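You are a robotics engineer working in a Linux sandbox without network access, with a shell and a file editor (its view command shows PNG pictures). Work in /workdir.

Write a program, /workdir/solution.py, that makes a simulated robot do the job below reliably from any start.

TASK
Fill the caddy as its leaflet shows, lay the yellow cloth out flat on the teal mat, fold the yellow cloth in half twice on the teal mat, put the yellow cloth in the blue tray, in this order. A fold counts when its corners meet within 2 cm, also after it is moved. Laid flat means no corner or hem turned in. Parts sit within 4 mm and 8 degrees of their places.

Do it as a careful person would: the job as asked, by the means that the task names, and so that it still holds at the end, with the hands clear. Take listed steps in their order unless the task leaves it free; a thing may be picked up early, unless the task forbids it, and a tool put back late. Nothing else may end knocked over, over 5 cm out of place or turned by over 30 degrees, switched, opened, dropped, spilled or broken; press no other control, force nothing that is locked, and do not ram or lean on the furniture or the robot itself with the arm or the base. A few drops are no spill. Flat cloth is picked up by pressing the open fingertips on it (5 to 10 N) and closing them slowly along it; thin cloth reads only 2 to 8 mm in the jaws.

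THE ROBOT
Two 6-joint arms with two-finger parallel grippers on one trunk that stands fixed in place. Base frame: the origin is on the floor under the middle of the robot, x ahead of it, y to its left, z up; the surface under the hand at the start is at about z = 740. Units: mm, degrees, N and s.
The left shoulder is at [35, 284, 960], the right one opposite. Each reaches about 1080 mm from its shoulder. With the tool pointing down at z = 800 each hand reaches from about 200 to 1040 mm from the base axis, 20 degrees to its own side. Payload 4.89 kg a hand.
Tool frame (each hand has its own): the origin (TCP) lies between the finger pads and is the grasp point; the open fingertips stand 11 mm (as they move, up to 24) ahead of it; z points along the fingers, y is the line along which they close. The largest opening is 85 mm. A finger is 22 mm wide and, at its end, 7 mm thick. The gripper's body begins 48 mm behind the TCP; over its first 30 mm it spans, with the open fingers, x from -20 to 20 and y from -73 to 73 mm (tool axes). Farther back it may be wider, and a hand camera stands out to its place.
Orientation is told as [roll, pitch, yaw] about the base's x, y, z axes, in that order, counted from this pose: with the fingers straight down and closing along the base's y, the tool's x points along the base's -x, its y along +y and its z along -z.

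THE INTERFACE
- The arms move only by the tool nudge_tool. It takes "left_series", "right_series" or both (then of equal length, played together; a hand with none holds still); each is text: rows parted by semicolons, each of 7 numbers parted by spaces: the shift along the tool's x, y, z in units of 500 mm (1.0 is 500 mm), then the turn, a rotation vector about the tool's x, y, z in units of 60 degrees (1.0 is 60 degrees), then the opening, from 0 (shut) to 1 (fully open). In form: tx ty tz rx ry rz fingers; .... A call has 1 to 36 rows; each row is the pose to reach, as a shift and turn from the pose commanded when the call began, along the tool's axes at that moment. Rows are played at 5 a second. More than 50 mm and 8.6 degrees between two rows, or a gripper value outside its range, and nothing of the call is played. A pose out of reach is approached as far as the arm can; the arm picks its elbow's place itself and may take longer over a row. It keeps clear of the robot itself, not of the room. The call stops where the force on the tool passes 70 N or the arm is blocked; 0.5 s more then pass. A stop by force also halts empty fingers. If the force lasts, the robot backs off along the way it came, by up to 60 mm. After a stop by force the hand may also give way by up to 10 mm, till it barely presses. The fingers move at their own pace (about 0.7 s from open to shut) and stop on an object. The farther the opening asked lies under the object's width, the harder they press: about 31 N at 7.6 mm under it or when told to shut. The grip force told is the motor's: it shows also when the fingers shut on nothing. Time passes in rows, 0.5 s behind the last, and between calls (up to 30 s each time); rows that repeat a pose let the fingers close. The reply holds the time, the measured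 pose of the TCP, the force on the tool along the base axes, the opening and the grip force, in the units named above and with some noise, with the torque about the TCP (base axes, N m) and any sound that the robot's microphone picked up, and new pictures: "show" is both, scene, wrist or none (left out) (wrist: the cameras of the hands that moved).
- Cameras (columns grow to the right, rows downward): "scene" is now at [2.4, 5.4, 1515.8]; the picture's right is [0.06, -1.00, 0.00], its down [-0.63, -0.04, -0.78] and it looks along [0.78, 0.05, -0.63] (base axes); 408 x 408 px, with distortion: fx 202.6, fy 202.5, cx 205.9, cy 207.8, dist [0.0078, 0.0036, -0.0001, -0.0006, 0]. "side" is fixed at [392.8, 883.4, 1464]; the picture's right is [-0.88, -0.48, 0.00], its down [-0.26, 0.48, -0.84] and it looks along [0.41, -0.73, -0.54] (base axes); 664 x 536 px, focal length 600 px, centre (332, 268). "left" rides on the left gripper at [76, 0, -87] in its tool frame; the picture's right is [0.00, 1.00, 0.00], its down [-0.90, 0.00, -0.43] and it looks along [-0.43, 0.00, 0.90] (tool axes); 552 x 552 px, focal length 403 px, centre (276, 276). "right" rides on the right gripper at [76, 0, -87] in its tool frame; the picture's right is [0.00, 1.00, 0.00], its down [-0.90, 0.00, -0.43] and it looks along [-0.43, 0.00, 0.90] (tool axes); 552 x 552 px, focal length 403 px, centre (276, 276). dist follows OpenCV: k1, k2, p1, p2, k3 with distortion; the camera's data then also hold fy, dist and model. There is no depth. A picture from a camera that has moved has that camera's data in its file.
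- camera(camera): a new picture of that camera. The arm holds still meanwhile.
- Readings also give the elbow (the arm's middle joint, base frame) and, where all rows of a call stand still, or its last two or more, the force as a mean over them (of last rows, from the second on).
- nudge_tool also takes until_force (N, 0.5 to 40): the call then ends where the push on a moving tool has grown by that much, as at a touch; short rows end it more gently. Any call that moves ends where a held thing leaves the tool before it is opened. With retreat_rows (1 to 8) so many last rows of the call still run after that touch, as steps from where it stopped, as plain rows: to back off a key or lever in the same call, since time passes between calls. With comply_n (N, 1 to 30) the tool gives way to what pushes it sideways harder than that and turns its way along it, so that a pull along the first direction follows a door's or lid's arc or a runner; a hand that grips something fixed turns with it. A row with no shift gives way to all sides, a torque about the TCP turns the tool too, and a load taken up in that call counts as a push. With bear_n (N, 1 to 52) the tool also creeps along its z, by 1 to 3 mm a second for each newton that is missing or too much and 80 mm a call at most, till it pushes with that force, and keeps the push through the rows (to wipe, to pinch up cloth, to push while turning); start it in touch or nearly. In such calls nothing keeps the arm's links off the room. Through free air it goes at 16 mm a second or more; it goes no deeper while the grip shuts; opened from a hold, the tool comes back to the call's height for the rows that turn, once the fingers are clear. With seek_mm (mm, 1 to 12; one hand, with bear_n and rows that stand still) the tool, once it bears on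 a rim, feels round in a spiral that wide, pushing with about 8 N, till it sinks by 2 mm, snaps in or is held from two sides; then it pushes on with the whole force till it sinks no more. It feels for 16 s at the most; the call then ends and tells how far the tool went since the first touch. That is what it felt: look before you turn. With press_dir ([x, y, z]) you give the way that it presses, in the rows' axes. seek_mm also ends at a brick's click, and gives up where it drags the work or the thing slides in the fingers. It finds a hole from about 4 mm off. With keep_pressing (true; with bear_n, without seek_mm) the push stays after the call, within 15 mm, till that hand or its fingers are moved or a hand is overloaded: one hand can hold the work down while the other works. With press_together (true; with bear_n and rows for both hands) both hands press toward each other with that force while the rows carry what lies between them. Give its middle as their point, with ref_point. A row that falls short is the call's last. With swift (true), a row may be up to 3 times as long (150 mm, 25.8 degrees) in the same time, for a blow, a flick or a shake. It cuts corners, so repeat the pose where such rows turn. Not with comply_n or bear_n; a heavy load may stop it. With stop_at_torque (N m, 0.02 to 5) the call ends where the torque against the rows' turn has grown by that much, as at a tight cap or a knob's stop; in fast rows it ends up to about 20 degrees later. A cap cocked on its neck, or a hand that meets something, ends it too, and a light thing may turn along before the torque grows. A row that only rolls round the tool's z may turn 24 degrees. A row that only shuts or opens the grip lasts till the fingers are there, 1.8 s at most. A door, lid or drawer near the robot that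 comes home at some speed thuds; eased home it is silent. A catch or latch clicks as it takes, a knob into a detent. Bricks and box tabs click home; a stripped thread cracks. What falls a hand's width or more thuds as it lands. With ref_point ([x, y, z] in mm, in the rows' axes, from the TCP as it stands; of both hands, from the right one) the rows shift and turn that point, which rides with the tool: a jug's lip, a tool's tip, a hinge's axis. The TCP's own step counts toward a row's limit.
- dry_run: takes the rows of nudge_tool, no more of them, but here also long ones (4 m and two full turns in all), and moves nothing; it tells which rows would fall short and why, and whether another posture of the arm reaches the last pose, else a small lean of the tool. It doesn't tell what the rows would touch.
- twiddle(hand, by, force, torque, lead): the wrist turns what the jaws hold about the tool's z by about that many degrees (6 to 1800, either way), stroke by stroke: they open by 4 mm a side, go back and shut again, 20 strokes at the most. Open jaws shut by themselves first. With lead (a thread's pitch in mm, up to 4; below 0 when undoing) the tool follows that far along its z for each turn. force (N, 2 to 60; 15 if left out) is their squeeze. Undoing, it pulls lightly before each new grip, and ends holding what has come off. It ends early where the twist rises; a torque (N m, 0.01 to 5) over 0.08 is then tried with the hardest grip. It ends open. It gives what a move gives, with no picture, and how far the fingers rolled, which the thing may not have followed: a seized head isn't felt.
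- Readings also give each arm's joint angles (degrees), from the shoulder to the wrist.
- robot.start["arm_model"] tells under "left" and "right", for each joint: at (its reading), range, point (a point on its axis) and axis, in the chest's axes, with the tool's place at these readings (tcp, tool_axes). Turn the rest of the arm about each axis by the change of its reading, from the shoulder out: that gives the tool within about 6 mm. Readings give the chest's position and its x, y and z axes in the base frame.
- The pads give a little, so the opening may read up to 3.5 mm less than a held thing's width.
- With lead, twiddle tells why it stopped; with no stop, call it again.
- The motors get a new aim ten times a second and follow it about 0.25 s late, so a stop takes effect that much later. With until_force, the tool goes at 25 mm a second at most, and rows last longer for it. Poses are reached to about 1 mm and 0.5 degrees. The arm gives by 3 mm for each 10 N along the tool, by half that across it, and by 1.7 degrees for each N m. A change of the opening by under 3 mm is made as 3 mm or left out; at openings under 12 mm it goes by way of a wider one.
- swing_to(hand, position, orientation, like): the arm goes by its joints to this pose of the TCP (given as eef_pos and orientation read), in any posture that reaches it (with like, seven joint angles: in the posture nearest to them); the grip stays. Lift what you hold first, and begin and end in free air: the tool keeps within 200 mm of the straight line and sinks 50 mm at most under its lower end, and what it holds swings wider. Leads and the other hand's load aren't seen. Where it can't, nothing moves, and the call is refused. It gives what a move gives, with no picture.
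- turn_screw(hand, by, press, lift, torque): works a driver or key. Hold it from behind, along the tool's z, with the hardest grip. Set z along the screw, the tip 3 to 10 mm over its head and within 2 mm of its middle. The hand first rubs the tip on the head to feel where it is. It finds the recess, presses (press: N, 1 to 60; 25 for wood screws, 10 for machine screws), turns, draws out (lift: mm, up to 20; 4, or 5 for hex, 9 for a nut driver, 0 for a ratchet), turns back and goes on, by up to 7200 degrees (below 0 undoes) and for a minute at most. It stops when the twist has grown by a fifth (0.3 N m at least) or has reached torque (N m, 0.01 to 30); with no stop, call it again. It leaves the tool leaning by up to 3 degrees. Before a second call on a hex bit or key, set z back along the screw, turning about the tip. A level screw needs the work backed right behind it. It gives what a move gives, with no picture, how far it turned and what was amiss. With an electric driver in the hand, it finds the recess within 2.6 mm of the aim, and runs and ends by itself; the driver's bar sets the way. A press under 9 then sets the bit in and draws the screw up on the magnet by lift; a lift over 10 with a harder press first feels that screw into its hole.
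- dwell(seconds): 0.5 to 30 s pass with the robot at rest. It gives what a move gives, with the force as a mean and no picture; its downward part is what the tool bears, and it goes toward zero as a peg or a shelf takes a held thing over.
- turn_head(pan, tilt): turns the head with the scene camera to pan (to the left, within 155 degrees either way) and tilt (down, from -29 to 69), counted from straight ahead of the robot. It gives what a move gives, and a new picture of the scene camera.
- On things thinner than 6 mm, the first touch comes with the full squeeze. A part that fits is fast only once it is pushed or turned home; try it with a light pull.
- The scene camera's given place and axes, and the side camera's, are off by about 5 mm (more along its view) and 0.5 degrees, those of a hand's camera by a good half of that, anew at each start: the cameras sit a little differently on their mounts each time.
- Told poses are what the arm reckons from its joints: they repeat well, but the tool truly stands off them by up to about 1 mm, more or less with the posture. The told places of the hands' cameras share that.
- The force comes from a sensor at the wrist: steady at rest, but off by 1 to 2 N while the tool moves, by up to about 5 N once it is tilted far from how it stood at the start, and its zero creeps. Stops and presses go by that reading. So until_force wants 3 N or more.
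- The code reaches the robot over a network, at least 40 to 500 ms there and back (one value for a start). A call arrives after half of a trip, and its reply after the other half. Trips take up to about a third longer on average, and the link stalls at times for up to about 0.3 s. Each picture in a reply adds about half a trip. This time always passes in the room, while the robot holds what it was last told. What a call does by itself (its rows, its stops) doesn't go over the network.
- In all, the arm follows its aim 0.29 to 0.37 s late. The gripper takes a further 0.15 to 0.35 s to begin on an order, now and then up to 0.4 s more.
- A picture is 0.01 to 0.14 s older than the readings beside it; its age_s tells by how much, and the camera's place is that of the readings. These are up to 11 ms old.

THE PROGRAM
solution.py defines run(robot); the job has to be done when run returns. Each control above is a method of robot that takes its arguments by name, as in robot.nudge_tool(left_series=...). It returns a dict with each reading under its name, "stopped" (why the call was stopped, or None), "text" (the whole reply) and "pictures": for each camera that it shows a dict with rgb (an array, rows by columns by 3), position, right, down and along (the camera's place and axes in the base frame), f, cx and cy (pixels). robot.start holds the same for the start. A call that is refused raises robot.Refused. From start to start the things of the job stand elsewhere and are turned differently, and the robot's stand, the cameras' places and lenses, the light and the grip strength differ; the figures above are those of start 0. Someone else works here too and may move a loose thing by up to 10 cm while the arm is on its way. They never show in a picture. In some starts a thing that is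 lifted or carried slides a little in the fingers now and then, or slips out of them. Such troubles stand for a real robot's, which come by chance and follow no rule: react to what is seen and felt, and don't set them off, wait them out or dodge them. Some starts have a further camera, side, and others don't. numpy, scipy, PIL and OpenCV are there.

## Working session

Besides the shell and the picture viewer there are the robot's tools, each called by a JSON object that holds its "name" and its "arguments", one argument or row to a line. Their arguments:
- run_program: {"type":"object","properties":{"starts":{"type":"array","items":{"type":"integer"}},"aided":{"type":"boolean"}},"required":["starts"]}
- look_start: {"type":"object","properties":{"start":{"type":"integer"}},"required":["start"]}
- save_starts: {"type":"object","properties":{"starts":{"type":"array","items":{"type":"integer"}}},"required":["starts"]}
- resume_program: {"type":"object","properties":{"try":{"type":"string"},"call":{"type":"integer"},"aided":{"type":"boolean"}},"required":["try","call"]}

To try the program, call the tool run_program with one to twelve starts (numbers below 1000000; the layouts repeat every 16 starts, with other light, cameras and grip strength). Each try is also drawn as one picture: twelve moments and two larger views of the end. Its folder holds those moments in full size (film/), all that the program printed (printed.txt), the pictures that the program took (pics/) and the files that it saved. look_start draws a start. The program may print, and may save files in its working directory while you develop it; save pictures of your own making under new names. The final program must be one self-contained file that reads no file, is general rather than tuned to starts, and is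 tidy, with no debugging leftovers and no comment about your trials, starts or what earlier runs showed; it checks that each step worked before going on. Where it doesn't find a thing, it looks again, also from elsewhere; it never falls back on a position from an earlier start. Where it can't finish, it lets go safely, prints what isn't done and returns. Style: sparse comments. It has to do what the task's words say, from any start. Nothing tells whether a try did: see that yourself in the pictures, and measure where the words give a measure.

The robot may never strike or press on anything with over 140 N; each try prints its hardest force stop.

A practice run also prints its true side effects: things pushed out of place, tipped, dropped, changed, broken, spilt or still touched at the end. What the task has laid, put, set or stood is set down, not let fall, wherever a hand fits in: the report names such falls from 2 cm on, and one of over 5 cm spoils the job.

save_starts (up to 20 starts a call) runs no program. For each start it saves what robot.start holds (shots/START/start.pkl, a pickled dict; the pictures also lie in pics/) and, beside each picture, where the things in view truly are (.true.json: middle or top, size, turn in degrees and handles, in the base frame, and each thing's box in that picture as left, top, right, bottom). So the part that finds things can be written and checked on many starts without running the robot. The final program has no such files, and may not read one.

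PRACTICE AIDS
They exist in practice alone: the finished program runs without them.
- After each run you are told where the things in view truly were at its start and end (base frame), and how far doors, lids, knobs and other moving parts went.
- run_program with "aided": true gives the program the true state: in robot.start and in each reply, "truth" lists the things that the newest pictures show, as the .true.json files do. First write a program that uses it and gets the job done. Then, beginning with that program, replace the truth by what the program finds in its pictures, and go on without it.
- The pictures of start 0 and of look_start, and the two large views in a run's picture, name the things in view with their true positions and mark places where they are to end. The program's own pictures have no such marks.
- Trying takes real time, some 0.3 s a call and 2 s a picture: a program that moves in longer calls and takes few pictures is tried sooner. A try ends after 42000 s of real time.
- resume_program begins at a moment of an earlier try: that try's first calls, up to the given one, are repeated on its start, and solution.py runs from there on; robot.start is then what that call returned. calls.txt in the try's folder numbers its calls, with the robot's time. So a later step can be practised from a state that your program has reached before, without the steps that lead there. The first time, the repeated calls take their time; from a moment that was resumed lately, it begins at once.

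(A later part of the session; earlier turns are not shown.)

View /workdir/out/m.png

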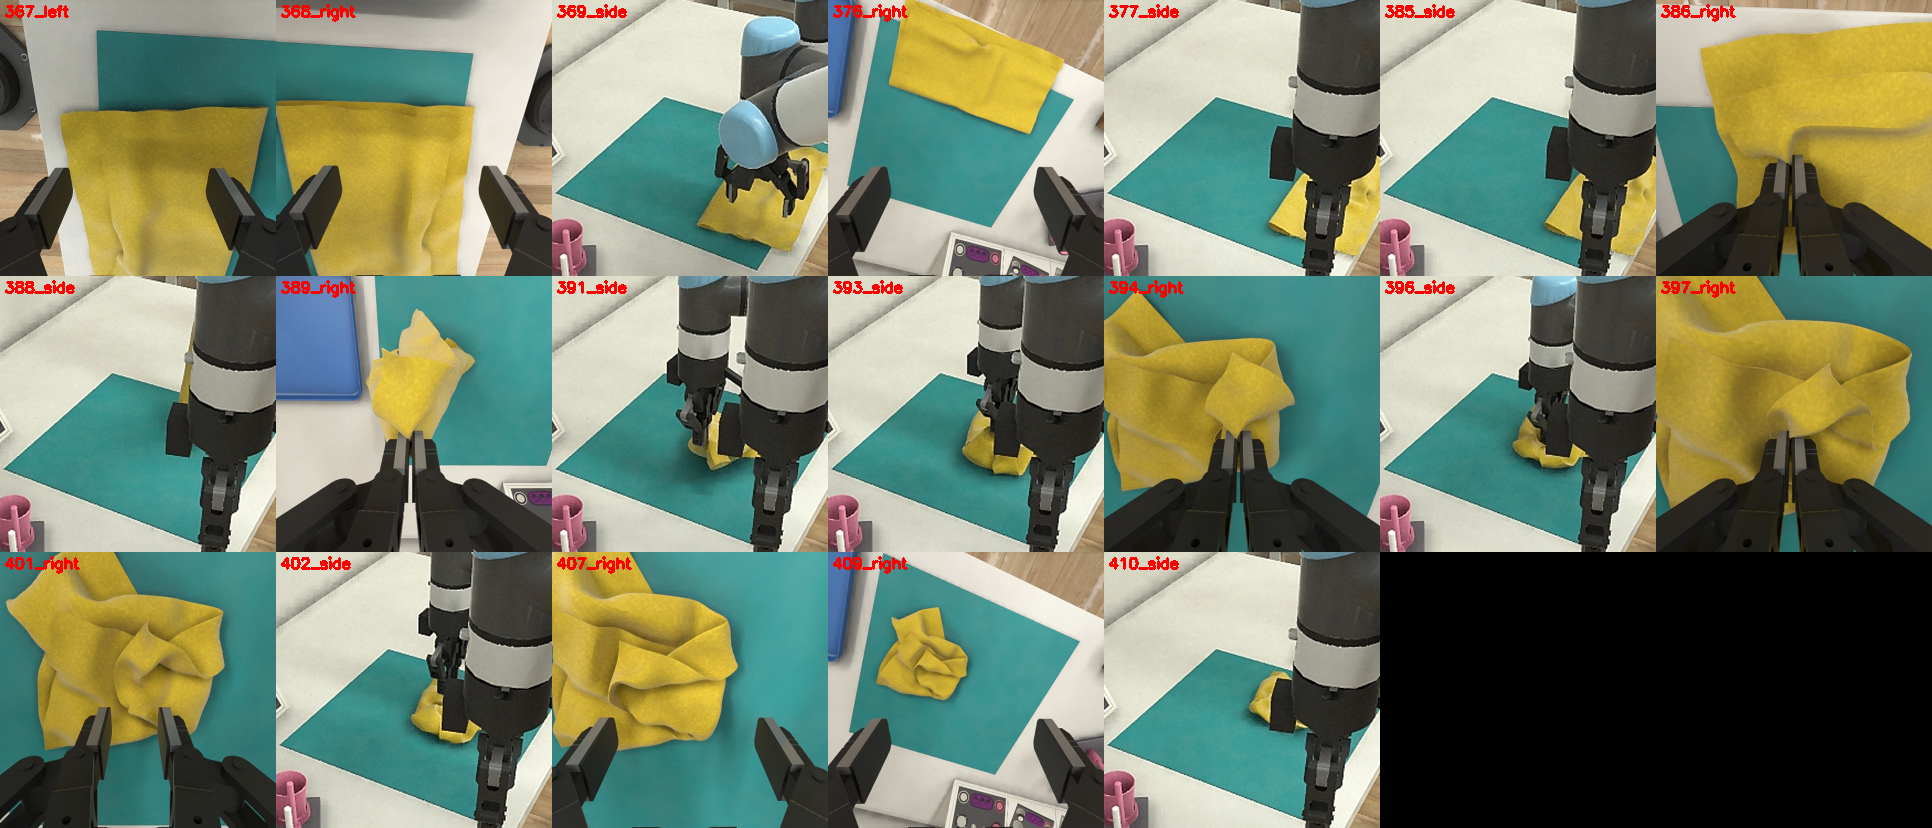

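```bash
cd /workdir && ls . src dev && wc -l src/* dev/*.py && cat src/a_base.py src/c_rig.py
```

```text
.:
__pycache__
dev
out
pics
runs
shots
solution.py
src
start0

dev:
build.sh
f_common.py
f_data.py
f_fill.py
f_prim.py
f_x.py
hovers.py
lg.sh
meas.py
meas2.py
meas3.py
odd.py
reach.py
sh.py
show.py
t_det.py
t_held.py
t_held2.py
t_held3.py
t_held4.py
t_held5.py
tab.py
util.py

src:
a_base.py
b_view.py
c_rig.py
d_bench.py
e_caddy.py
  120 src/a_base.py
  306 src/b_view.py
  115 src/c_rig.py
  196 src/d_bench.py
  374 src/e_caddy.py
   47 dev/f_common.py
   35 dev/f_data.py
   10 dev/f_fill.py
  167 dev/f_prim.py
   25 dev/f_x.py
   31 dev/hovers.py
   38 dev/meas.py
   14 dev/meas2.py
   34 dev/meas3.py
   10 dev/odd.py
   17 dev/reach.py
    9 dev/sh.py
    9 dev/show.py
   23 dev/t_det.py
   28 dev/t_held.py
   17 dev/t_held2.py
   10 dev/t_held3.py
   15 dev/t_held4.py
   10 dev/t_held5.py
   10 dev/tab.py
   29 dev/util.py
 1699 total
"""Fills the pouring caddy, then spreads the yellow cloth, folds it twice and lays it in the tray."""
import functools
import itertools

import cv2
import numpy as np
from scipy import ndimage
from scipy.optimize import least_squares
from scipy.spatial.transform import Rotation

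UP = np.array([0.0, 0.0, 1.0])
TOOL_DOWN = np.diag([-1.0, 1.0, -1.0])
HANDS = ("left", "right")


class Trouble(Exception):
    """A step that cannot be finished."""


# ---------------------------------------------------------------- geometry

def norm(v):
    return float(np.linalg.norm(v))


def unit(v):
    return np.asarray(v, float) / max(norm(v), 1e-9)


def wrap(angle, period=360.0):
    return (angle + period / 2) % period - period / 2


def heading(v):
    return float(np.degrees(np.arctan2(v[1], v[0])))


def toward(angle):
    return np.array([np.cos(np.radians(angle)), np.sin(np.radians(angle))])


def at(xy, z):
    return np.array([xy[0], xy[1], z], float)


def turn(axis, angle):
    return Rotation.from_rotvec(unit(axis) * np.radians(angle)).as_matrix()


def spin(angle):
    c, s = toward(angle)
    return np.array([[c, -s, 0.0], [s, c, 0.0], [0.0, 0.0, 1.0]])


def pose_of(position, yaw=0.0, lean=0.0, bank=0.0):
    """A tool pose. A positive lean points the fingers along yaw, away from the hand's camera."""
    return np.array([*position, yaw, lean, bank], float)


def axes_of(pose):
    return Rotation.from_euler("xyz", [pose[5], -pose[4], pose[3]], degrees=True).as_matrix() @ TOOL_DOWN


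def pose_with(position, axes):
    bank, pitch, yaw = Rotation.from_matrix(axes @ TOOL_DOWN).as_euler("xyz", degrees=True)
    return pose_of(position, yaw, -pitch, bank)


def shifted(pose, shift):
    return np.r_[pose[:3] + np.asarray(shift, float), pose[3:]]


def at_height(pose, z):
    return np.r_[pose[:2], z, pose[3:]]


def stand(xy, z, yaw=0.0):
    """Where a thing is: the middle of its foot, its yaw, and its tilt about the base's x and y."""
    return np.array([xy[0], xy[1], z, yaw, 0.0, 0.0], float)


def tilt_of(where):
    return Rotation.from_rotvec([where[4], where[5], 0.0], degrees=True).as_matrix()


def placed(points, where):
    return np.asarray(points, float) @ (tilt_of(where) @ spin(where[3])).T + where[:3]


def own_axes(points, where):
    return (np.asarray(points, float)[..., :2] - where[:2]) @ spin(where[3])[:2, :2]


def circle(radius, z, n=36, centre=(0.0, 0.0)):
    a = np.arange(n) * 2 * np.pi / n
    return np.c_[centre[0] + radius * np.cos(a), centre[1] + radius * np.sin(a), np.full(n, float(z))]


def oblong(length, width, z, n=48, power=4.0, centre=(0.0, 0.0)):
    a = (np.arange(n) + 0.5) * 2 * np.pi / n
    c, s = np.cos(a) * length ** 0.7, np.sin(a) * width ** 0.7
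    k = (np.abs(2 * c / length) ** power + np.abs(2 * s / width) ** power) ** (-1 / power)
    return np.c_[centre[0] + c * k, centre[1] + s * k, np.full(n, float(z))]


def rectangle(length, width, z, n=1, margin=0.0):
    corners = np.array([[1, 1], [-1, 1], [-1, -1], [1, -1], [1, 1]]) * [length / 2, width / 2]
    shares = np.linspace(margin, 1 - margin, n, endpoint=margin > 0)[:, None]
    xy = np.vstack([a + shares * (b - a) for a, b in zip(corners, corners[1:])])
    return np.c_[xy, np.full(len(xy), float(z))]


def disc(inner, outer, z):
    return np.vstack([circle(r, z, int(2 * r) + 4) for r in np.linspace(inner, outer, int((outer - inner) / 3) + 2)])


def sheet_of(length, width, z, n=14):
    x, y = np.meshgrid(np.linspace(-0.5, 0.5, n) * length, np.linspace(-0.5, 0.5, n) * width)
    return np.c_[x.ravel(), y.ravel(), np.full(n * n, float(z))]


# ---------------------------------------------------------------- arms

class Arm:
    """Closed-form reach of one arm, from the model that the robot gives."""

    def __init__(self, start, hand):
        model = start["arm_model"][hand]
        p = np.array(model["point"], float)
        across = np.array(model["axis"][1], float)
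        self.base = p[0] + start["chest position"]
        self.length = sum(norm(v - across * (v @ across)) for v in (p[3] - p[1], p[4] - p[3]))
        self.offset = float((p[5] - p[0]) @ across)
        self.wrist = abs(float((p[6] - p[5]) @ model["axis"][5]))
        self.tool = abs(float((model["tcp"] - p[5]) @ model["axis"][6]))

    def bearing(self, position):
        w = np.asarray(position[:2]) - self.base[:2]
        return heading(w) - np.degrees(np.arcsin(np.clip(self.offset / max(norm(w), 1.0), -1, 1)))

    def solve(self, pose):
        """The arm's spare length, and the wrist's roll, at this pose."""
        axes = axes_of(pose)
        centre = pose[:3] - self.tool * axes[:, 2]
        out = at(toward(self.bearing(centre)), 0.0)
        across = np.cross(UP, out)
        link = unit(np.cross(axes[:, 2], across))
        joint = centre - self.base - self.wrist * link
        roll = np.degrees(np.arctan2(np.cross(link, axes[:, 0]) @ axes[:, 2], -link @ axes[:, 0]))
        return self.length - np.hypot(joint @ out, joint[2]), roll

    def reaches(self, *poses, spare=6.0):
        return all(left >= spare and abs(roll) <= 166 for left, roll in map(self.solve, poses))

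    def unwound(self, pose):
        """The same pose, its yaw counted so that going straight to it stays in the wrist's range."""
        bearing = self.bearing(pose[:3] - self.tool * axes_of(pose)[:, 2])
        roll = self.solve(pose)[1]
        return np.r_[pose[:3], bearing + roll + wrap(pose[3] - bearing - roll), pose[4:]]


class Rig:
    """Moves the hands through poses given in the base frame."""

    def __init__(self, robot):
        self.robot = robot
        self.reply = robot.start
        self.arms = {hand: Arm(robot.start, hand) for hand in HANDS}
        self.gaps = {hand: min(WIDE, self.gap(hand)) for hand in HANDS}
        self.mounts = {}
        self.gains = {name: white_gains(picture) for name, picture in robot.start["pictures"].items()}

    def pose(self, hand):
        roll, pitch, yaw = self.reply[hand + "_orientation"]
        return self.arms[hand].unwound(pose_of(self.reply[hand + "_eef_pos"], yaw, -pitch, roll))

    def gap(self, hand):
        return float(self.reply[hand + "_finger_gap"])

    def force(self, hand):
        return np.array(self.reply[hand + "_wrist_force"], float)

    def play(self, rows, **options):
        """Plays rows of (pose, gap) for one hand or both; returns why the robot stopped, if it did."""
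        total, done = len(next(iter(rows.values()))), 0
        while done < total:
            origin = {hand: self.pose(hand) for hand in rows}
            count = min(36, total - done)
            while count > 1 and any(norm(r[done + count - 1][0][3:] - origin[h][3:]) > 165 for h, r in rows.items()):
                count -= 1
            series = {}
            for hand, own in rows.items():
                axes = axes_of(origin[hand])
                lines = []
                for pose, gap in own[done:done + count]:
                    shift = axes.T @ (pose[:3] - origin[hand][:3]) / 500
                    rotation = Rotation.from_matrix(axes.T @ axes_of(pose)).as_rotvec(degrees=True) / 60
                    lines.append(" ".join(f"{v:.5f}" for v in (*shift, *rotation, np.clip(gap / WIDE, 0, 1))))
                    self.gaps[hand] = gap
                series[hand + "_series"] = ";".join(lines)
            self.reply = self.robot.nudge_tool(**series, **options)
            done += count
            if self.reply["stopped"]:
                return self.reply["stopped"]
            if done < total and any(norm(self.pose(h)[:3] - r[done - 1][0][:3]) > 8 for h, r in rows.items()):
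                return "fell short"
        return None

    def move(self, paths, step=36.0, gaps=None, settle=1, **options):
        """Moves through the poses of each hand's path, leg by leg, the hands keeping time."""
        here = {hand: self.pose(hand) for hand in paths}
        rows = {hand: [] for hand in paths}
        gaps = {**self.gaps, **(gaps or {})}
        for leg in zip(*paths.values()):
            goal = {hand: self.arms[hand].unwound(pose) for hand, pose in zip(paths, leg)}
            n = int(max(max(norm(goal[h][:3] - here[h][:3]) / step,
                            np.abs(goal[h][3:] - here[h][3:]).sum() / 7.5) for h in paths)) + 1
            for hand in paths:
                rows[hand] += [(p, gaps[hand]) for p in np.linspace(here[hand], goal[hand], n + 1)[1:]]
            here = goal
        return self.play({hand: r + r[-1:] * settle for hand, r in rows.items()}, **options)

    def go(self, hand, *poses, gap=None, **options):
        return self.move({hand: poses}, gaps=None if gap is None else {hand: gap}, **options)

    def grip(self, gaps, rows=3, **options):
        """Takes the fingers evenly to these openings while the hands stand still."""
        return self.play({hand: [(self.pose(hand), g) for g in np.r_[np.linspace(self.gaps[hand], gap, rows + 1)[1:], gap]]
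                          for hand, gap in gaps.items()}, **options)

    def view(self, camera, picture=None):
        picture = picture or self.robot.camera(camera=camera)["pictures"][camera]
        gains = self.gains[camera] if camera in self.gains else white_gains(picture)
        return View(picture, gains, self.mounts.get(camera), self.gap(camera) if camera in HANDS else None)
```

```bash
cd /workdir && cat src/d_bench.py dev/f_common.py dev/f_prim.py dev/f_x.py
```

```text
# ---------------------------------------------------------------- the work bench

@functools.lru_cache(maxsize=None)
def hand_balls(gap):
    """Balls (x, y, z, radius) in tool axes that cover the hand and its camera."""
    points = np.vstack([(a + b) / 2 for block in gripper_blocks(gap)[:4]
                        for a, b in itertools.combinations_with_replacement(block, 2)])
    points = np.unique(np.rint(points), axis=0)
    return np.vstack([np.c_[points, np.zeros(len(points))], [0, 0, -95, 45], [0, 0, -160, 48],
                      [*(CAMERA + [5, 0, -15]), 32], [45, 0, -115, 22], [-50, 0, -125, 30]])


def eye_pose(target, distance, yaw, lean, above=6.0):
    """The tool pose whose camera sees the target at this distance, some degrees above the picture's middle."""
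    axes = axes_of(pose_of((0, 0, 0), yaw, lean))
    along = axes @ turn([0, 1, 0], above - CAMERA_TILT) @ UP
    return pose_of(target - distance * along - axes @ CAMERA, yaw, lean)


class Bench:
    """What is known of the table, and how to get about over it."""

    def __init__(self, robot):
        self.rig = Rig(robot)
        self.table = 740.0
        self.mat = self.caddy = self.block = self.tray = None
        self.parts = [Part("mould", "purple")] + [Part(kind, colour) for kind in RINGS for colour in ("white", "pink")]
        self.holds = {}

    def on_mat(self, x, y, z=0.0):
        return placed([x, y, z], self.mat)

    def ground(self, xy):
        if self.caddy is not None and (np.abs(own_axes(xy, self.caddy)) < (115, 85)).all():
            return self.table + CADDY_FLOOR
        return self.table + MAT_HEIGHT * (np.abs(own_axes(xy, self.mat)).max() < MAT_SIDE / 2 + 12)

    def columns(self, skip=None):
        """What stands in the way, as upright cylinders (x, y, top, radius)."""
        found = [np.c_[placed(part.columns[:, :3], part.where), part.columns[:, 3]]
                 for part in self.parts if part.where is not None and part is not skip]
        if self.caddy is not None:
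            rings = np.array([(side * x, y, z, r) for x, y, _, r, z in RINGS.values() for side in (-1, 1)])
            found.append(np.c_[placed(rings[:, :3], self.caddy), rings[:, 3]])
            found.append(np.c_[placed(sheet_of(170, 110, CADDY_FLOOR + 4, 4), self.caddy), np.full(16, 38)])
        if self.block is not None:
            found.append(np.c_[placed([(x, 0, 35) for x in (-28, 0, 28)], self.block), np.full(3, 32)])
        if self.tray is not None:
            found.append(np.c_[placed(rectangle(212, 212, TRAY_RIM, 14), self.tray), np.full(56, 8)])
        return np.vstack(found + [[0, 0, 0, 0]])

    def clearance(self, poses, gap, skip=None, load=None):
        """The least room, at each pose, between the hand with its load and what stands on the table."""
        balls = hand_balls(round(gap))
        if load is not None:
            balls = np.vstack([balls, np.c_[load, np.zeros(len(load))]])
        columns, room = self.columns(skip), []
        for pose in poses:
            points = balls[:, :3] @ axes_of(pose).T + pose[:3]
            near = columns[(np.linalg.norm(columns[:, :2] - pose[:2], axis=1) < 260) | (columns[:, 3] == 0)]
            beside = np.linalg.norm(points[:, None, :2] - near[:, :2], axis=2) - near[:, 3]
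            free = np.maximum(beside, points[:, None, 2] - near[:, 2]).min(1)
            if self.mat is not None:
                # The leaflet leans back behind the mat.
                ahead = own_axes(points, self.mat)[:, 0] - MAT_SIDE / 2 - 45
                free = np.minimum(free, 0.9 * (0.45 * (points[:, 2] - self.table) - ahead))
            room.append((free - balls[:, 3]).min())
        return np.array(room)

    def drawn_in(self, hand, pose, by):
        return shifted(pose, at(-by * unit(pose[:2] - self.rig.arms[hand].base[:2]), 0))

    def route(self, hand, goal, gap, skip=None, load=None):
        """The lowest of a few simple ways to the goal that stays in reach and clear of things."""
        arm = self.rig.arms[hand]
        start, goal = self.rig.pose(hand), arm.unwound(goal)
        need = min(14.0, self.clearance([start, goal], gap, skip, load).min() - 2)
        spare = min(4.0, arm.solve(start)[0] - 1)
        across = at(unit(spin(90)[:2, :2] @ (goal - start)[:2]), 0)
        lowest = min(start[2], goal[2])
        for z in [0.0, *np.arange(lowest + 20, max(lowest + 200, self.table + 300), 20)]:
            for inward, aside in ((0, 0), (60, 0), (0, 70), (0, -70), (130, 0), (220, 0)):
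                ends = [at_height(p, max(p[2], z)) for p in (start, goal)]
                ends = [p if arm.reaches(p, spare=spare) else self.drawn_in(hand, p, 8 - arm.solve(p)[0]) for p in ends]
                vias = [shifted(self.drawn_in(hand, ends[0] + share * (ends[1] - ends[0]), inward), aside * across)
                        for share in (0.25, 0.75) if inward or aside]
                path = [start, ends[0], *vias, ends[1], goal]
                path = [b for a, b in zip(path, path[1:]) if norm(b - a) > 1e-6] or [goal]
                steps = [p for a, b in zip([start] + path, path) for p in np.linspace(a, b, int(norm(b - a) / 12) + 2)]
                if arm.reaches(*steps, spare=spare) and all(
                        self.clearance([p], gap, skip, load)[0] >= need for p in steps):
                    return path
        raise Trouble(f"no free way for the {hand} hand")

    def travel(self, hand, goal, gap=None, **options):
        """Takes a hand to the goal. One that holds a part keeps its grip."""
        hold = self.holds.get(hand)
        gap = self.rig.gaps[hand] if gap is None or hold else gap
        path = self.route(hand, goal, max(gap, self.rig.gap(hand)), hold and hold.part, hold and hold.load())
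        return self.rig.go(hand, *path, gap=gap, **options)

    def park(self, hand):
        """Takes a hand out of the other's way and out of the pictures."""
        arm = self.rig.arms[hand]
        side = np.sign(arm.base[1])
        y = side * np.clip(side * self.mat[1] + 420, 380, 620)
        goal = pose_of((540, y, self.table + 280), arm.bearing((540, y)))
        if norm(self.rig.pose(hand)[:3] - goal[:3]) > 30:
            self.travel(hand, goal, WIDE)

    def look(self, hand, xy, distance=330.0, roll=0.0, lean=0.0):
        """A picture of a place on the table, from as nearly this side and distance as the arm allows."""
        arm = self.rig.arms[hand]
        target, yaw = at(xy, self.table + 15), arm.bearing(xy) + roll
        tilts = [lean + more * np.sign(np.cos(np.radians(roll))) for more in (0, 7, 14, 21)]
        poses = [eye_pose(target, distance, yaw, tilt) for tilt in tilts]
        poses = [at_height(pose, max(pose[2], self.table + 150 + 90 * (hand in self.holds))) for pose in poses]
        pose = next((p for p in poses if arm.reaches(p, spare=15)), poses[-1])
        while not arm.reaches(pose, spare=15) and norm(pose[:2] - arm.base[:2]) > 400:
            pose = self.drawn_in(hand, pose, 10)
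        self.travel(hand, pose, WIDE, settle=2)
        return self.rig.view(hand)

    def spot(self, shape, views, xy, span, least, supported=0.55, allowed=None, z=None):
        """Where the pictures show this shape within span of xy, or None."""
        best = (0.0, None)
        for view in views:
            for where, score in shape.candidates([view], at(xy, self.table if z is None else z), span, allowed):
                if score >= least:
                    where = shape.fit([view], where, reaches=(12, 7, 4, 2))
                    support, seen = shape.support(view, where)
                    if support > supported and seen > 0.45 and score * support * seen > best[0]:
                        best = (score * support * seen, where)
        return best[1]

    def search(self, name, finder, first, hands=HANDS):
        """Looks here and there over the table till the finder has its thing."""
        places = [(x, y) for y in (0, 220, 420, -220, -420, 620) for x in (-90, 90)]
        places = [self.on_mat(x, y)[:2] for x, y in places]
        for k, xy in enumerate([first, first] + sorted(places, key=lambda p: norm(p - first))):
            hand = max(hands, key=lambda h: 250 * (h == "left") - norm(xy - self.rig.arms[h].base[:2]))
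            self.park(other(hand))
            found = finder(self.look(hand, xy, 340, roll=(0, 70, -40)[min(k, 2)]), xy)
            if found is not None:
                return found
        raise Trouble(f"the {name} is nowhere to be seen")

    def find_mat(self):
        rig = self.rig
        views = [rig.view(name, picture) for name, picture in rig.robot.start["pictures"].items() if name != "side"]
        for pan in (0, 30, -30, None):
            where, score = next(MAT.candidates(views, np.array([800.0, 0.0, self.table]), 600))
            if score > 0.5:
                self.mat = stand(where, self.table, wrap(where[3], 90))
                return
            if pan is not None:
                views = [rig.view("scene", rig.robot.turn_head(pan=pan, tilt=42)["pictures"]["scene"])]
        raise Trouble("the teal mat is nowhere to be seen")

    def find_caddy(self, *hands):
        first = self.on_mat(50, 380)[:2] if self.caddy is None else self.caddy[:2]
        self.caddy = self.search("caddy", lambda view, xy: self.spot(CADDY, [view], xy, 200, 0.5, 0.4), first, hands or HANDS)

    def find_tray(self):
        first = self.on_mat(-90, -335)[:2] if self.tray is None else self.tray[:2]
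        self.tray = self.search("blue tray", lambda view, xy: self.spot(TRAY, [view], xy, 200, 0.6), first, ["right"])

    def survey(self):
        """Finds the fixtures and measures how the hands' cameras sit."""
        rig = self.rig
        self.find_mat()
        for _ in range(3):
            self.find_caddy()
            views = [self.look("left", self.caddy[:2], *how)
                     for how in ((225, 0, 0), (250, -75, -10), (270, -150, -20), (260, 110, -15))]
            mount, caddy = CADDY.calibrate(views, self.caddy, 1.0)
            if min(CADDY.support(view, caddy)[0] for view in views) > 0.8:
                break
        else:
            raise Trouble("the pictures of the caddy do not agree")
        rig.mounts["left"], self.caddy, self.table = mount, caddy, caddy[2]
        self.park("left")
        self.mat[2] = self.table
        views = [self.look("right", self.on_mat(x, y)[:2], *how) for x, y, *how in
                 ((-20, -20, 400, 0, 0), (-110, -110, 230, -100, -15), (-20, -40, 380, 150, -20), (-100, -110, 240, 60, -15))]
        self.mat = MAT.fit(views[:1], self.mat, reaches=(30, 14, 7, 3))
        rig.mounts["right"], mat = MAT.calibrate(views, self.mat, 0.1)
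        self.mat = stand(mat, self.table, mat[3])
        self.find_tray()
        return views


def other(hand):
    return HANDS[1 - HANDS.index(hand)]


# ---- development only
import json as _json, traceback as _tb, time as _time
_LOG = open("log.txt", "w")
_STATE = {"n": 0, "truth": None, "clock": 0}
def note(*a):
    print(f"[{_STATE['n']} {_STATE['clock']:.0f}s {_time.time()-_T0:.0f}r]", *a, file=_LOG, flush=True)
_T0 = _time.time()
np.set_printoptions(suppress=True, linewidth=200, precision=2)
class Spy:
    def __init__(s, r):
        s._r = r; s.start = r.start; s.Refused = r.Refused; s._t = open("truth.jsonl", "w")
        _STATE["truth"] = r.start.get("truth")
    def __getattr__(s, name):
        def call(**k):
            r = getattr(s._r, name)(**k); _STATE["n"] += 1
            _STATE["clock"] = r.get("clock", _STATE["clock"])
            rec = {"n": _STATE["n"], "name": name, "opts": {a: b for a, b in k.items() if "series" not in a}, "stopped": r.get("stopped")}
            rec.update({a: b for a, b in r.items() if a.startswith(HANDS) and "joint" not in a and "elbow" not in a})
            if r.get("pictures"):
                rec["cam"] = {c: np.array(p["position"]).tolist() for c, p in r["pictures"].items()}
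                if r.get("truth"): _STATE["truth"] = rec["truth"] = r["truth"]
            rec["say"] = [l for l in r.get("text", "").split("\n") if not l.startswith(("left_", "right_", "chest", "head", "clock", "left joints", "right joints", "taken"))]
            print(_json.dumps(rec, default=float), file=s._t, flush=True)
            return r
        return call
def true(name):
    return next((t for t in _STATE["truth"] or [] if t["name"] == name), None)
def resumed(robot, s, mounts):
    """A bench as it would stand after the caddy is filled."""
    import pickle, glob
    first = pickle.load(open(f"/workdir/shots/{s}/start.pkl", "rb"))
    spy = Spy(robot); spy.start = {**first, **{k: v for k, v in robot.start.items() if k != "pictures"}}
    bench = Bench(spy); T = {}
    for f in glob.glob(f"/workdir/shots/{s}/pics/*.true.json"):
        T.update({t["name"]: t for t in _json.load(open(f))["things"]})
    bench.mat = stand(T["teal mat"]["top"], 740); bench.tray = stand(T["blue tray"]["centre"], 740)
    bench.caddy = stand(T["pouring caddy"]["centre"], 740, T["pouring caddy"]["yaw"])
    bench.block = stand(T["rod block"]["centre"], 740, T["rod block"]["yaw"])
    for p in bench.parts:
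        w = placed(p.seat, bench.caddy); p.where, p.seated = stand(w, w[2], bench.caddy[3]), True
    bench.rig.mounts = {h: np.array(m) for h, m in zip(HANDS, mounts)}
    return bench
M0 = ([-0.2, -0.3, -0.07, -0.24, 0.37, 1.72], [0.06, 0.42, -0.07, 1.23, 2.56, 3.2])
def cloth_truth():
    t = true("yellow cloth")
    return t and (np.array(t["own_corners"]).astype(int).tolist(), t["lies_open"], t["top_z"], {k: v for k, v in t.items() if k not in ("own_corners", "lies_open", "top_z", "name", "centre", "corners", "box")})

def tip_pose(xy, z, yaw, lean=0.0, gap=0.0):
    axes = axes_of(pose_of((0, 0, 0), yaw, lean))
    return pose_of(at(xy, z + 11 * abs(np.sin(np.radians(lean)))) - tip_ahead(gap) * axes[:, 2], yaw, lean)
def pinch(bench, hand, hold, inward, yaw, lean=0.0, gap=56, force=7, top=745, rows=10, share=1.0):
    """hold: where the inner finger stays"""
    rig = bench.rig; u = toward(inward)
    down = tip_pose(hold - u * gap / 2 * share, 742, yaw, lean, gap)
    rig.go(hand, shifted(down, 70 * UP), shifted(down, (top - 742 + 8) * UP), gap=gap, settle=2)
    rig.go(hand, shifted(down, -3 * UP), step=4, until_force=3)
    here = rig.pose(hand); z = here[2] - down[2]
    r = [(shifted(here, at(u * gap / 2 * share * k, 0)), gap * (1 - k)) for k in np.linspace(0, 1, rows + 1)[1:]]
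    rig.play({hand: r + r[-1:] * 2}, bear_n=force, press_dir=list(-UP @ axes_of(down)))
    note("pinch", hand, round(z, 1), "gap", rig.gap(hand), rig.force(hand), rig.pose(hand) - down)
def snap(bench, tag=""):
    bench.rig.robot.camera(camera="side"); t = cloth_truth(); note(tag, t, [bench.rig.gap(h) for h in HANDS])
    return np.array(true("yellow cloth")["own_corners"])
def top_view(bench, xy=(790, 0)):
    bench.park("left"); bench.look("right", xy, 400); note(cloth_truth())
    return np.array(true("yellow cloth")["own_corners"])
S = {"left": 1, "right": -1}
def tilted(pos, yaw, direction, angle):
    """fingers tipped toward a heading"""
    R = turn(at(toward(direction + 90), 0), -angle) @ spin(yaw)
    b, p, w = Rotation.from_matrix(R).as_euler("xyz", degrees=True)
    return pose_of(pos, yaw + wrap(w - yaw), -p, b)
def path(rig, ps, **k):
    return rig.move({h: [p[h] for p in ps] for h in ps[0]}, **k)
def unpinch(bench, hand, shift=(0, 0), gap=60, force=4, rows=6):
    rig = bench.rig
    here = rig.pose(hand)
    rig.go(hand, at_height(here, tip_pose((0, 0), 740, 0, here[4])[2]), step=4, until_force=3)
    here = rig.pose(hand)
    r = [(shifted(here, at(np.array(shift) * k, 0)), gap * k) for k in np.linspace(0, 1, rows + 1)[1:]]
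    rig.play({hand: r + r[-1:] * 2}, bear_n=force, press_dir=list(-UP @ axes_of(here)))
    note("unpinch", hand, rig.pose(hand) - here, rig.force(hand), rig.gap(hand))
    rig.go(hand, shifted(rig.pose(hand), 40 * UP), step=15)
def pinch2(bench, hand, xy, yaw, lean=0.0, gap=44, force=7, top=745, rows=6, shut=0):
    rig = bench.rig
    down = tip_pose(xy, 742, yaw, lean, gap)
    rig.go(hand, shifted(down, 70 * UP), shifted(down, (top - 742 + 8) * UP), gap=gap, settle=2)
    rig.go(hand, shifted(down, -3 * UP), step=4, until_force=3)
    z = rig.pose(hand)[2] - down[2]
    rig.grip({hand: shut}, rows=rows, bear_n=force, press_dir=list(-UP @ axes_of(down)))
    note("pinch", hand, round(z, 1), "gap", rig.gap(hand), rig.reply[hand + "_gripper_force"], rig.force(hand), rig.pose(hand) - down)
def spread(bench, hand, xy, yaw, lean=0.0, gap=30, wide=75, force=7, shift=(0, 0), rows=6):
    rig = bench.rig
    down = tip_pose(xy, 742, yaw, lean, gap)
    rig.go(hand, shifted(down, 50 * UP), shifted(down, 12 * UP), gap=gap, settle=2)
    rig.go(hand, shifted(down, -3 * UP), step=4, until_force=3)
    here = rig.pose(hand)
    r = [(shifted(here, at(np.array(shift) * k, 0)), gap + (wide - gap) * k) for k in np.linspace(0, 1, rows + 1)]
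    rig.play({hand: r[:1] * 2 + r + r[-1:]}, bear_n=force, press_dir=list(-UP @ axes_of(down)))
    note("spread", hand, rig.pose(hand) - down, rig.force(hand), rig.gap(hand)); rig.view(hand)
    rig.go(hand, shifted(rig.pose(hand), 70 * UP)); rig.view(hand); note(cloth_truth())
def corners(bench, tag=""):
    bench.rig.robot.camera(camera="side"); t = true("yellow cloth"); c = np.array(t["own_corners"])
    d = lambda i, j: round(norm(c[i] - c[j]))
    note(tag, c.astype(int).tolist(), t["lies_open"], t["top_z"], "d01,12,23,30,02,13", d(0, 1), d(1, 2), d(2, 3), d(3, 0), d(0, 2), d(1, 3), [bench.rig.gap(h) for h in HANDS])
    return c[:, :2]
def touch(bench, hand, down, gap, top=4):
    rig = bench.rig
    rig.go(hand, shifted(down, 60 * UP), shifted(down, (top + 6) * UP), gap=gap, settle=2)
    rig.go(hand, shifted(down, -3 * UP), step=4, until_force=3)
    note("touch", hand, (rig.pose(hand) - down)[:3], rig.force(hand), rig.reply[hand + "_ft_torque"])
def pull(bench, hand, tip, out, yaw, lean, pin_yaw):
    rig = bench.rig; u = toward(out); o = other(hand)
    touch(bench, o, tip_pose(tip - 230 * u, 742, pin_yaw), 0)
    rig.grip({o: 0}, rows=3, bear_n=12, keep_pressing=True)
    down = tip_pose(tip - 9 * u, 742, yaw, lean)
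    rig.go(hand, shifted(down, at(-25 * u, 60)), shifted(down, at(-15 * u, 22)), gap=0, settle=2)
    rig.go(hand, shifted(down, 5 * UP), step=6)
    rig.go(hand, shifted(down, -3 * UP), step=4, until_force=3); here = rig.pose(hand)
    rig.go(hand, here, shifted(here, at(42 * u, 0)), step=5, bear_n=4, press_dir=list(-UP @ axes_of(down)))
    note("pull", rig.pose(hand) - down, rig.force(hand), rig.force(o), rig.reply["stopped"])
    rig.move({h: [shifted(rig.pose(h), 80 * UP)] for h in HANDS}, gaps={h: 56 for h in HANDS}, settle=2); rig.view(hand)
def pinch_both(bench, downs, gap=50, force=8, rows=6):
    rig = bench.rig
    rig.move({h: [shifted(d, 70 * UP), shifted(d, 10 * UP)] for h, d in downs.items()}, gaps={h: gap for h in downs}, settle=2)
    for h, d in downs.items():
        rig.go(h, shifted(d, -3 * UP), step=4, until_force=3)
    rig.grip({h: gap for h in downs}, rows=3, bear_n=force)
    note("pressed", [((rig.pose(h) - d)[2], rig.force(h), rig.reply[h + "_ft_torque"]) for h, d in downs.items()])
    rig.grip({h: 0 for h in downs}, rows=rows, bear_n=force)
    note("pinched", [((rig.pose(h) - d)[:3], rig.force(h), rig.gap(h)) for h, d in downs.items()])
def shut(bench, hands, force=4):
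    rig = bench.rig
    for k in range(4):
        note("shut", k, [(rig.gap(h), rig.reply[h + "_gripper_force"], rig.force(h)[2]) for h in hands])
        if all(rig.reply[h + "_gripper_force"] > 22 and rig.gap(h) < 6 for h in hands): break
        rig.play({h: [(shifted(rig.pose(h), 0.6 * k * UP), 0)] * 3 for h in hands})
def pinch_corners(bench, holds, gap=44, force=8, n=10):
    """holds: hand -> (place of the inner finger, inward heading, yaw)"""
    rig = bench.rig
    downs = {h: tip_pose(xy - toward(u) * gap / 2, 742, yaw, 0, gap) for h, (xy, u, yaw) in holds.items()}
    rig.move({h: [shifted(d, 70 * UP), shifted(d, 12 * UP)] for h, d in downs.items()}, gaps={h: gap for h in downs}, settle=2)
    for h, d in downs.items():
        rig.go(h, shifted(d, -3 * UP), step=4, until_force=3)
    ks = np.r_[0, 0, 0, np.linspace(0, 1, n + 1)[1:], 1, 1, 1, 1]
    rig.play({h: [(shifted(rig.pose(h), at(toward(holds[h][1]) * gap / 2 * a, 0)), gap * (1 - k)) for a, k in zip(np.r_[0, ks], ks)] for h in downs}, bear_n=force)
    shut(bench, list(downs))
def unpinch_corners(bench, inward, wide=70, force=7, n=10, g0=14):
    rig = bench.rig
    for h in inward:
        rig.go(h, at_height(rig.pose(h), 742 + 24.4 - 3), step=4, until_force=3)
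    rig.play({h: [(shifted(rig.pose(h), at(-toward(u) * 6 * k, 0)), g0) for k in (0.3, 0.7, 1, 1)] for h, u in inward.items()})
    gs = np.r_[g0, g0, np.linspace(g0, wide, n + 1), wide, wide]
    here = {h: rig.pose(h) for h in inward}
    rig.play({h: [(shifted(here[h], at(-toward(u) * (a - g0) / 2, tip_ahead(a) - tip_ahead(g0))), g) for a, g in zip(np.r_[g0, gs], gs)] for h, u in inward.items()}, bear_n=force)
    note("unpinched", [((rig.pose(h) - here[h])[:3], rig.force(h), rig.gap(h), rig.reply[h + "_ft_torque"]) for h in inward], rig.reply["stopped"])
    rig.move({h: [shifted(rig.pose(h), 80 * UP)] for h in inward}, step=20, settle=2)
def fold2(bench, c, dx, h="right"):
    rig = bench.rig; m = c.mean(0) + (dx, 0); w = heading(c[0] + c[1] - c[2] - c[3]) - 90
    pinch_both(bench, {h: tip_pose(m, 742, w, 0, 50)}); shut(bench, [h]); corners(bench, "pinched")
    rig.go(h, pose_of((*m, 860)), pose_of((*m, 940)), pose_of((m[0], 130, 935)), step=20, settle=2); corners(bench, "up"); rig.view(h)
    rig.go(h, pose_of((m[0], 10, 868)), pose_of((m[0], -55, 800)), pose_of((m[0], -85, 778)), step=18, settle=2); corners(bench, "down")
    rig.grip({h: 30}, rows=1); rig.go(h, shifted(rig.pose(h), (0, -10, 120)))
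    top_view(bench, (760, 0)); corners(bench, "fold 2")
def torque(rig, h): return np.array(rig.reply[h + "_ft_torque"], float)
def press(bench, h, down, gap, force=9, top=6):
    rig = bench.rig
    rig.go(h, shifted(down, 60 * UP), shifted(down, (top + 6) * UP), gap=gap, settle=3)
    f0, t0 = rig.force(h), torque(rig, h)
    rig.go(h, shifted(down, -3 * UP), step=4, until_force=3)
    level(bench, h, gap, f0, t0, force)
def level(bench, h, gap, f0, t0, force=9):
    rig = bench.rig; angle = 0.0
    for k in range(4):
        p = rig.pose(h); axes = axes_of(p); e = at(toward(p[3]), 0)
        q = pose_with(p[:3], turn(e, angle) @ axes) if angle else p
        q[3] = p[3] + wrap(q[3] - p[3])
        rig.play({h: [(q, gap)] * 3}, bear_n=force, press_dir=list(-UP @ axes))
        f = rig.force(h) - f0
        t = (torque(rig, h) - t0 - np.cross(axes[:, 2] * tip_ahead(gap) / 1000, f)) @ e
        s = t / (max(f[2], 1) * (gap / 2 + 3.5) / 1000)
        note("level", h, k, round(f[2], 1), round(t, 3), round(s, 2), rig.pose(h)[2:])
        if abs(s) < 0.35: break
        angle = 1.7 * t * (2.0 if abs(s) > 0.8 else 1.2)
def close(bench, h, drift, gap, force=9, n=10):
    rig = bench.rig; p = rig.pose(h)
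    ks = np.r_[np.linspace(0, 1, n + 1)[1:], 1, 1, 1]
    rig.play({h: [(shifted(p, at(drift * a, 0)), gap * (1 - k)) for a, k in zip(np.r_[0, ks], ks)]}, bear_n=force, press_dir=list(-UP @ axes_of(p)))
    a = (rig.gap(h), rig.reply[h + "_gripper_force"], rig.force(h)[2])
    p = rig.pose(h); rig.play({h: [(shifted(p, z * UP), 0) for z in (1, 2, 2.5, 2.5, 2.5)]})
    note("closed", h, a, (rig.gap(h), rig.reply[h + "_gripper_force"], rig.force(h)[2]))
    return rig.gap(h) > 1.5
def pinch_at(bench, h, inner, u, yaw, gap=44, z=742):
    press(bench, h, tip_pose(inner - toward(u) * gap / 2, z, yaw, 0, gap), gap)
    if not close(bench, h, toward(u) * gap / 2, gap):
        bench.rig.view(h); raise Trouble("empty")
def ok(stop):
    if stop: raise Trouble(stop)
def sweep(bench, specs, g0=14, g1=82, bank=1.6, force=6, z=743, n=10):
    """specs: hand -> (pin xy, outward heading, yaw)"""
    rig = bench.rig
    def pose(h, g, dz=0):
        xy, out, yaw = specs[h]; p = tilted((0, 0, 0), yaw, out, bank); axes = axes_of(p)
        side = axes[:, 1] * np.sign(axes[:2, 1] @ toward(out))
        return shifted(p, at(xy, z + dz) + side * (g / 2 + 3.5) - axes[:, 2] * tip_ahead(g))
    rig.move({h: [pose(h, g0, 50), pose(h, g0, 9)] for h in specs}, gaps={h: g0 for h in specs}, settle=2)
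    dz = {}
    for h in specs:
        rig.go(h, pose(h, g0, -4), step=4, until_force=3); dz[h] = rig.pose(h)[2] - pose(h, g0)[2]
    gs = np.r_[g0, np.linspace(g0, g1, n + 1), g1, g1]
    rig.play({h: [(pose(h, a, dz[h]), g) for a, g in zip(np.r_[g0, gs], gs)] for h in specs}, bear_n=force)
    note("swept", dz, [(rig.force(h), rig.gap(h), torque(rig, h)) for h in specs], rig.reply["stopped"])
    rig.move({h: [shifted(rig.pose(h), 70 * UP)] for h in specs}, step=20, settle=2)
def drape2(bench, c, gap=32, flap=10):
    rig = bench.rig; h = "right"; d = gap + flap
    ff = (c[2] + c[3]) / 2; u = heading((c[0] + c[1]) / 2 - ff)
    pinch_at(bench, h, ff + d * toward(u) + 74 * toward(u - 90), u, u - 90, z=743, gap=gap); corners(bench, "pinched"); rig.view(h)
    P = lambda y, z: pose_of((770, y, z), 0)
    ok(rig.go(h, P(-60, 820), P(-20, 920), P(-20, 1040), P(-130, 1040), step=22, settle=2)); corners(bench, "up"); rig.view(h)
    ok(rig.go(h, P(-30, 985), P(110, 855), step=20)); corners(bench, "out")
    ok(rig.go(h, P(70, 862), P(30, 830), step=15, settle=2)); c = corners(bench, "back"); rig.view(h)
    goal = pose_of(at((c[0] + c[1]) / 2 + (74, d), 777), 0)
    ok(rig.go(h, shifted(goal, (0, 8, 18)), goal, step=10, settle=2)); corners(bench, "placed"); rig.view(h)
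    rig.go(h, at_height(goal, 765), step=4, until_force=3); p = rig.pose(h); note(p)
    rig.play({h: [(shifted(p, (0, -y, 1)), 30) for y in (3, 8, 13, 14, 14)]}); rig.go(h, shifted(rig.pose(h), 60 * UP), step=15); rig.view(h); corners(bench, "released")
    sweep(bench, {h: (p[:2] + (0, 25), -90, 0)}, z=745); rig.view(h)
    top_view(bench, (760, 0)); return corners(bench, "fold 2")
def run(robot):
  try:
    bench = resumed(robot, 0, M0); rig = bench.rig; Y = {"left": -90, "right": 90}
    rig.move({"right": [pose_of((720, -130, 880), 90)], "left": [pose_of((720, 130, 880), -90)]})
    sweep(bench, {"left": ((708, 112), 183, -87), "right": ((716, -120), 183, 93)}); rig.view("left"); rig.view("right"); corners(bench, "swept")
    bench.park("left")
    sweep(bench, {"right": ((712, -5), 183, 93)})
    top_view(bench, (740, 0)); c = corners(bench, "swept")
    drape2(bench, c)
  except Exception:
        note(_tb.format_exc()); print(_tb.format_exc()[-100:])
```

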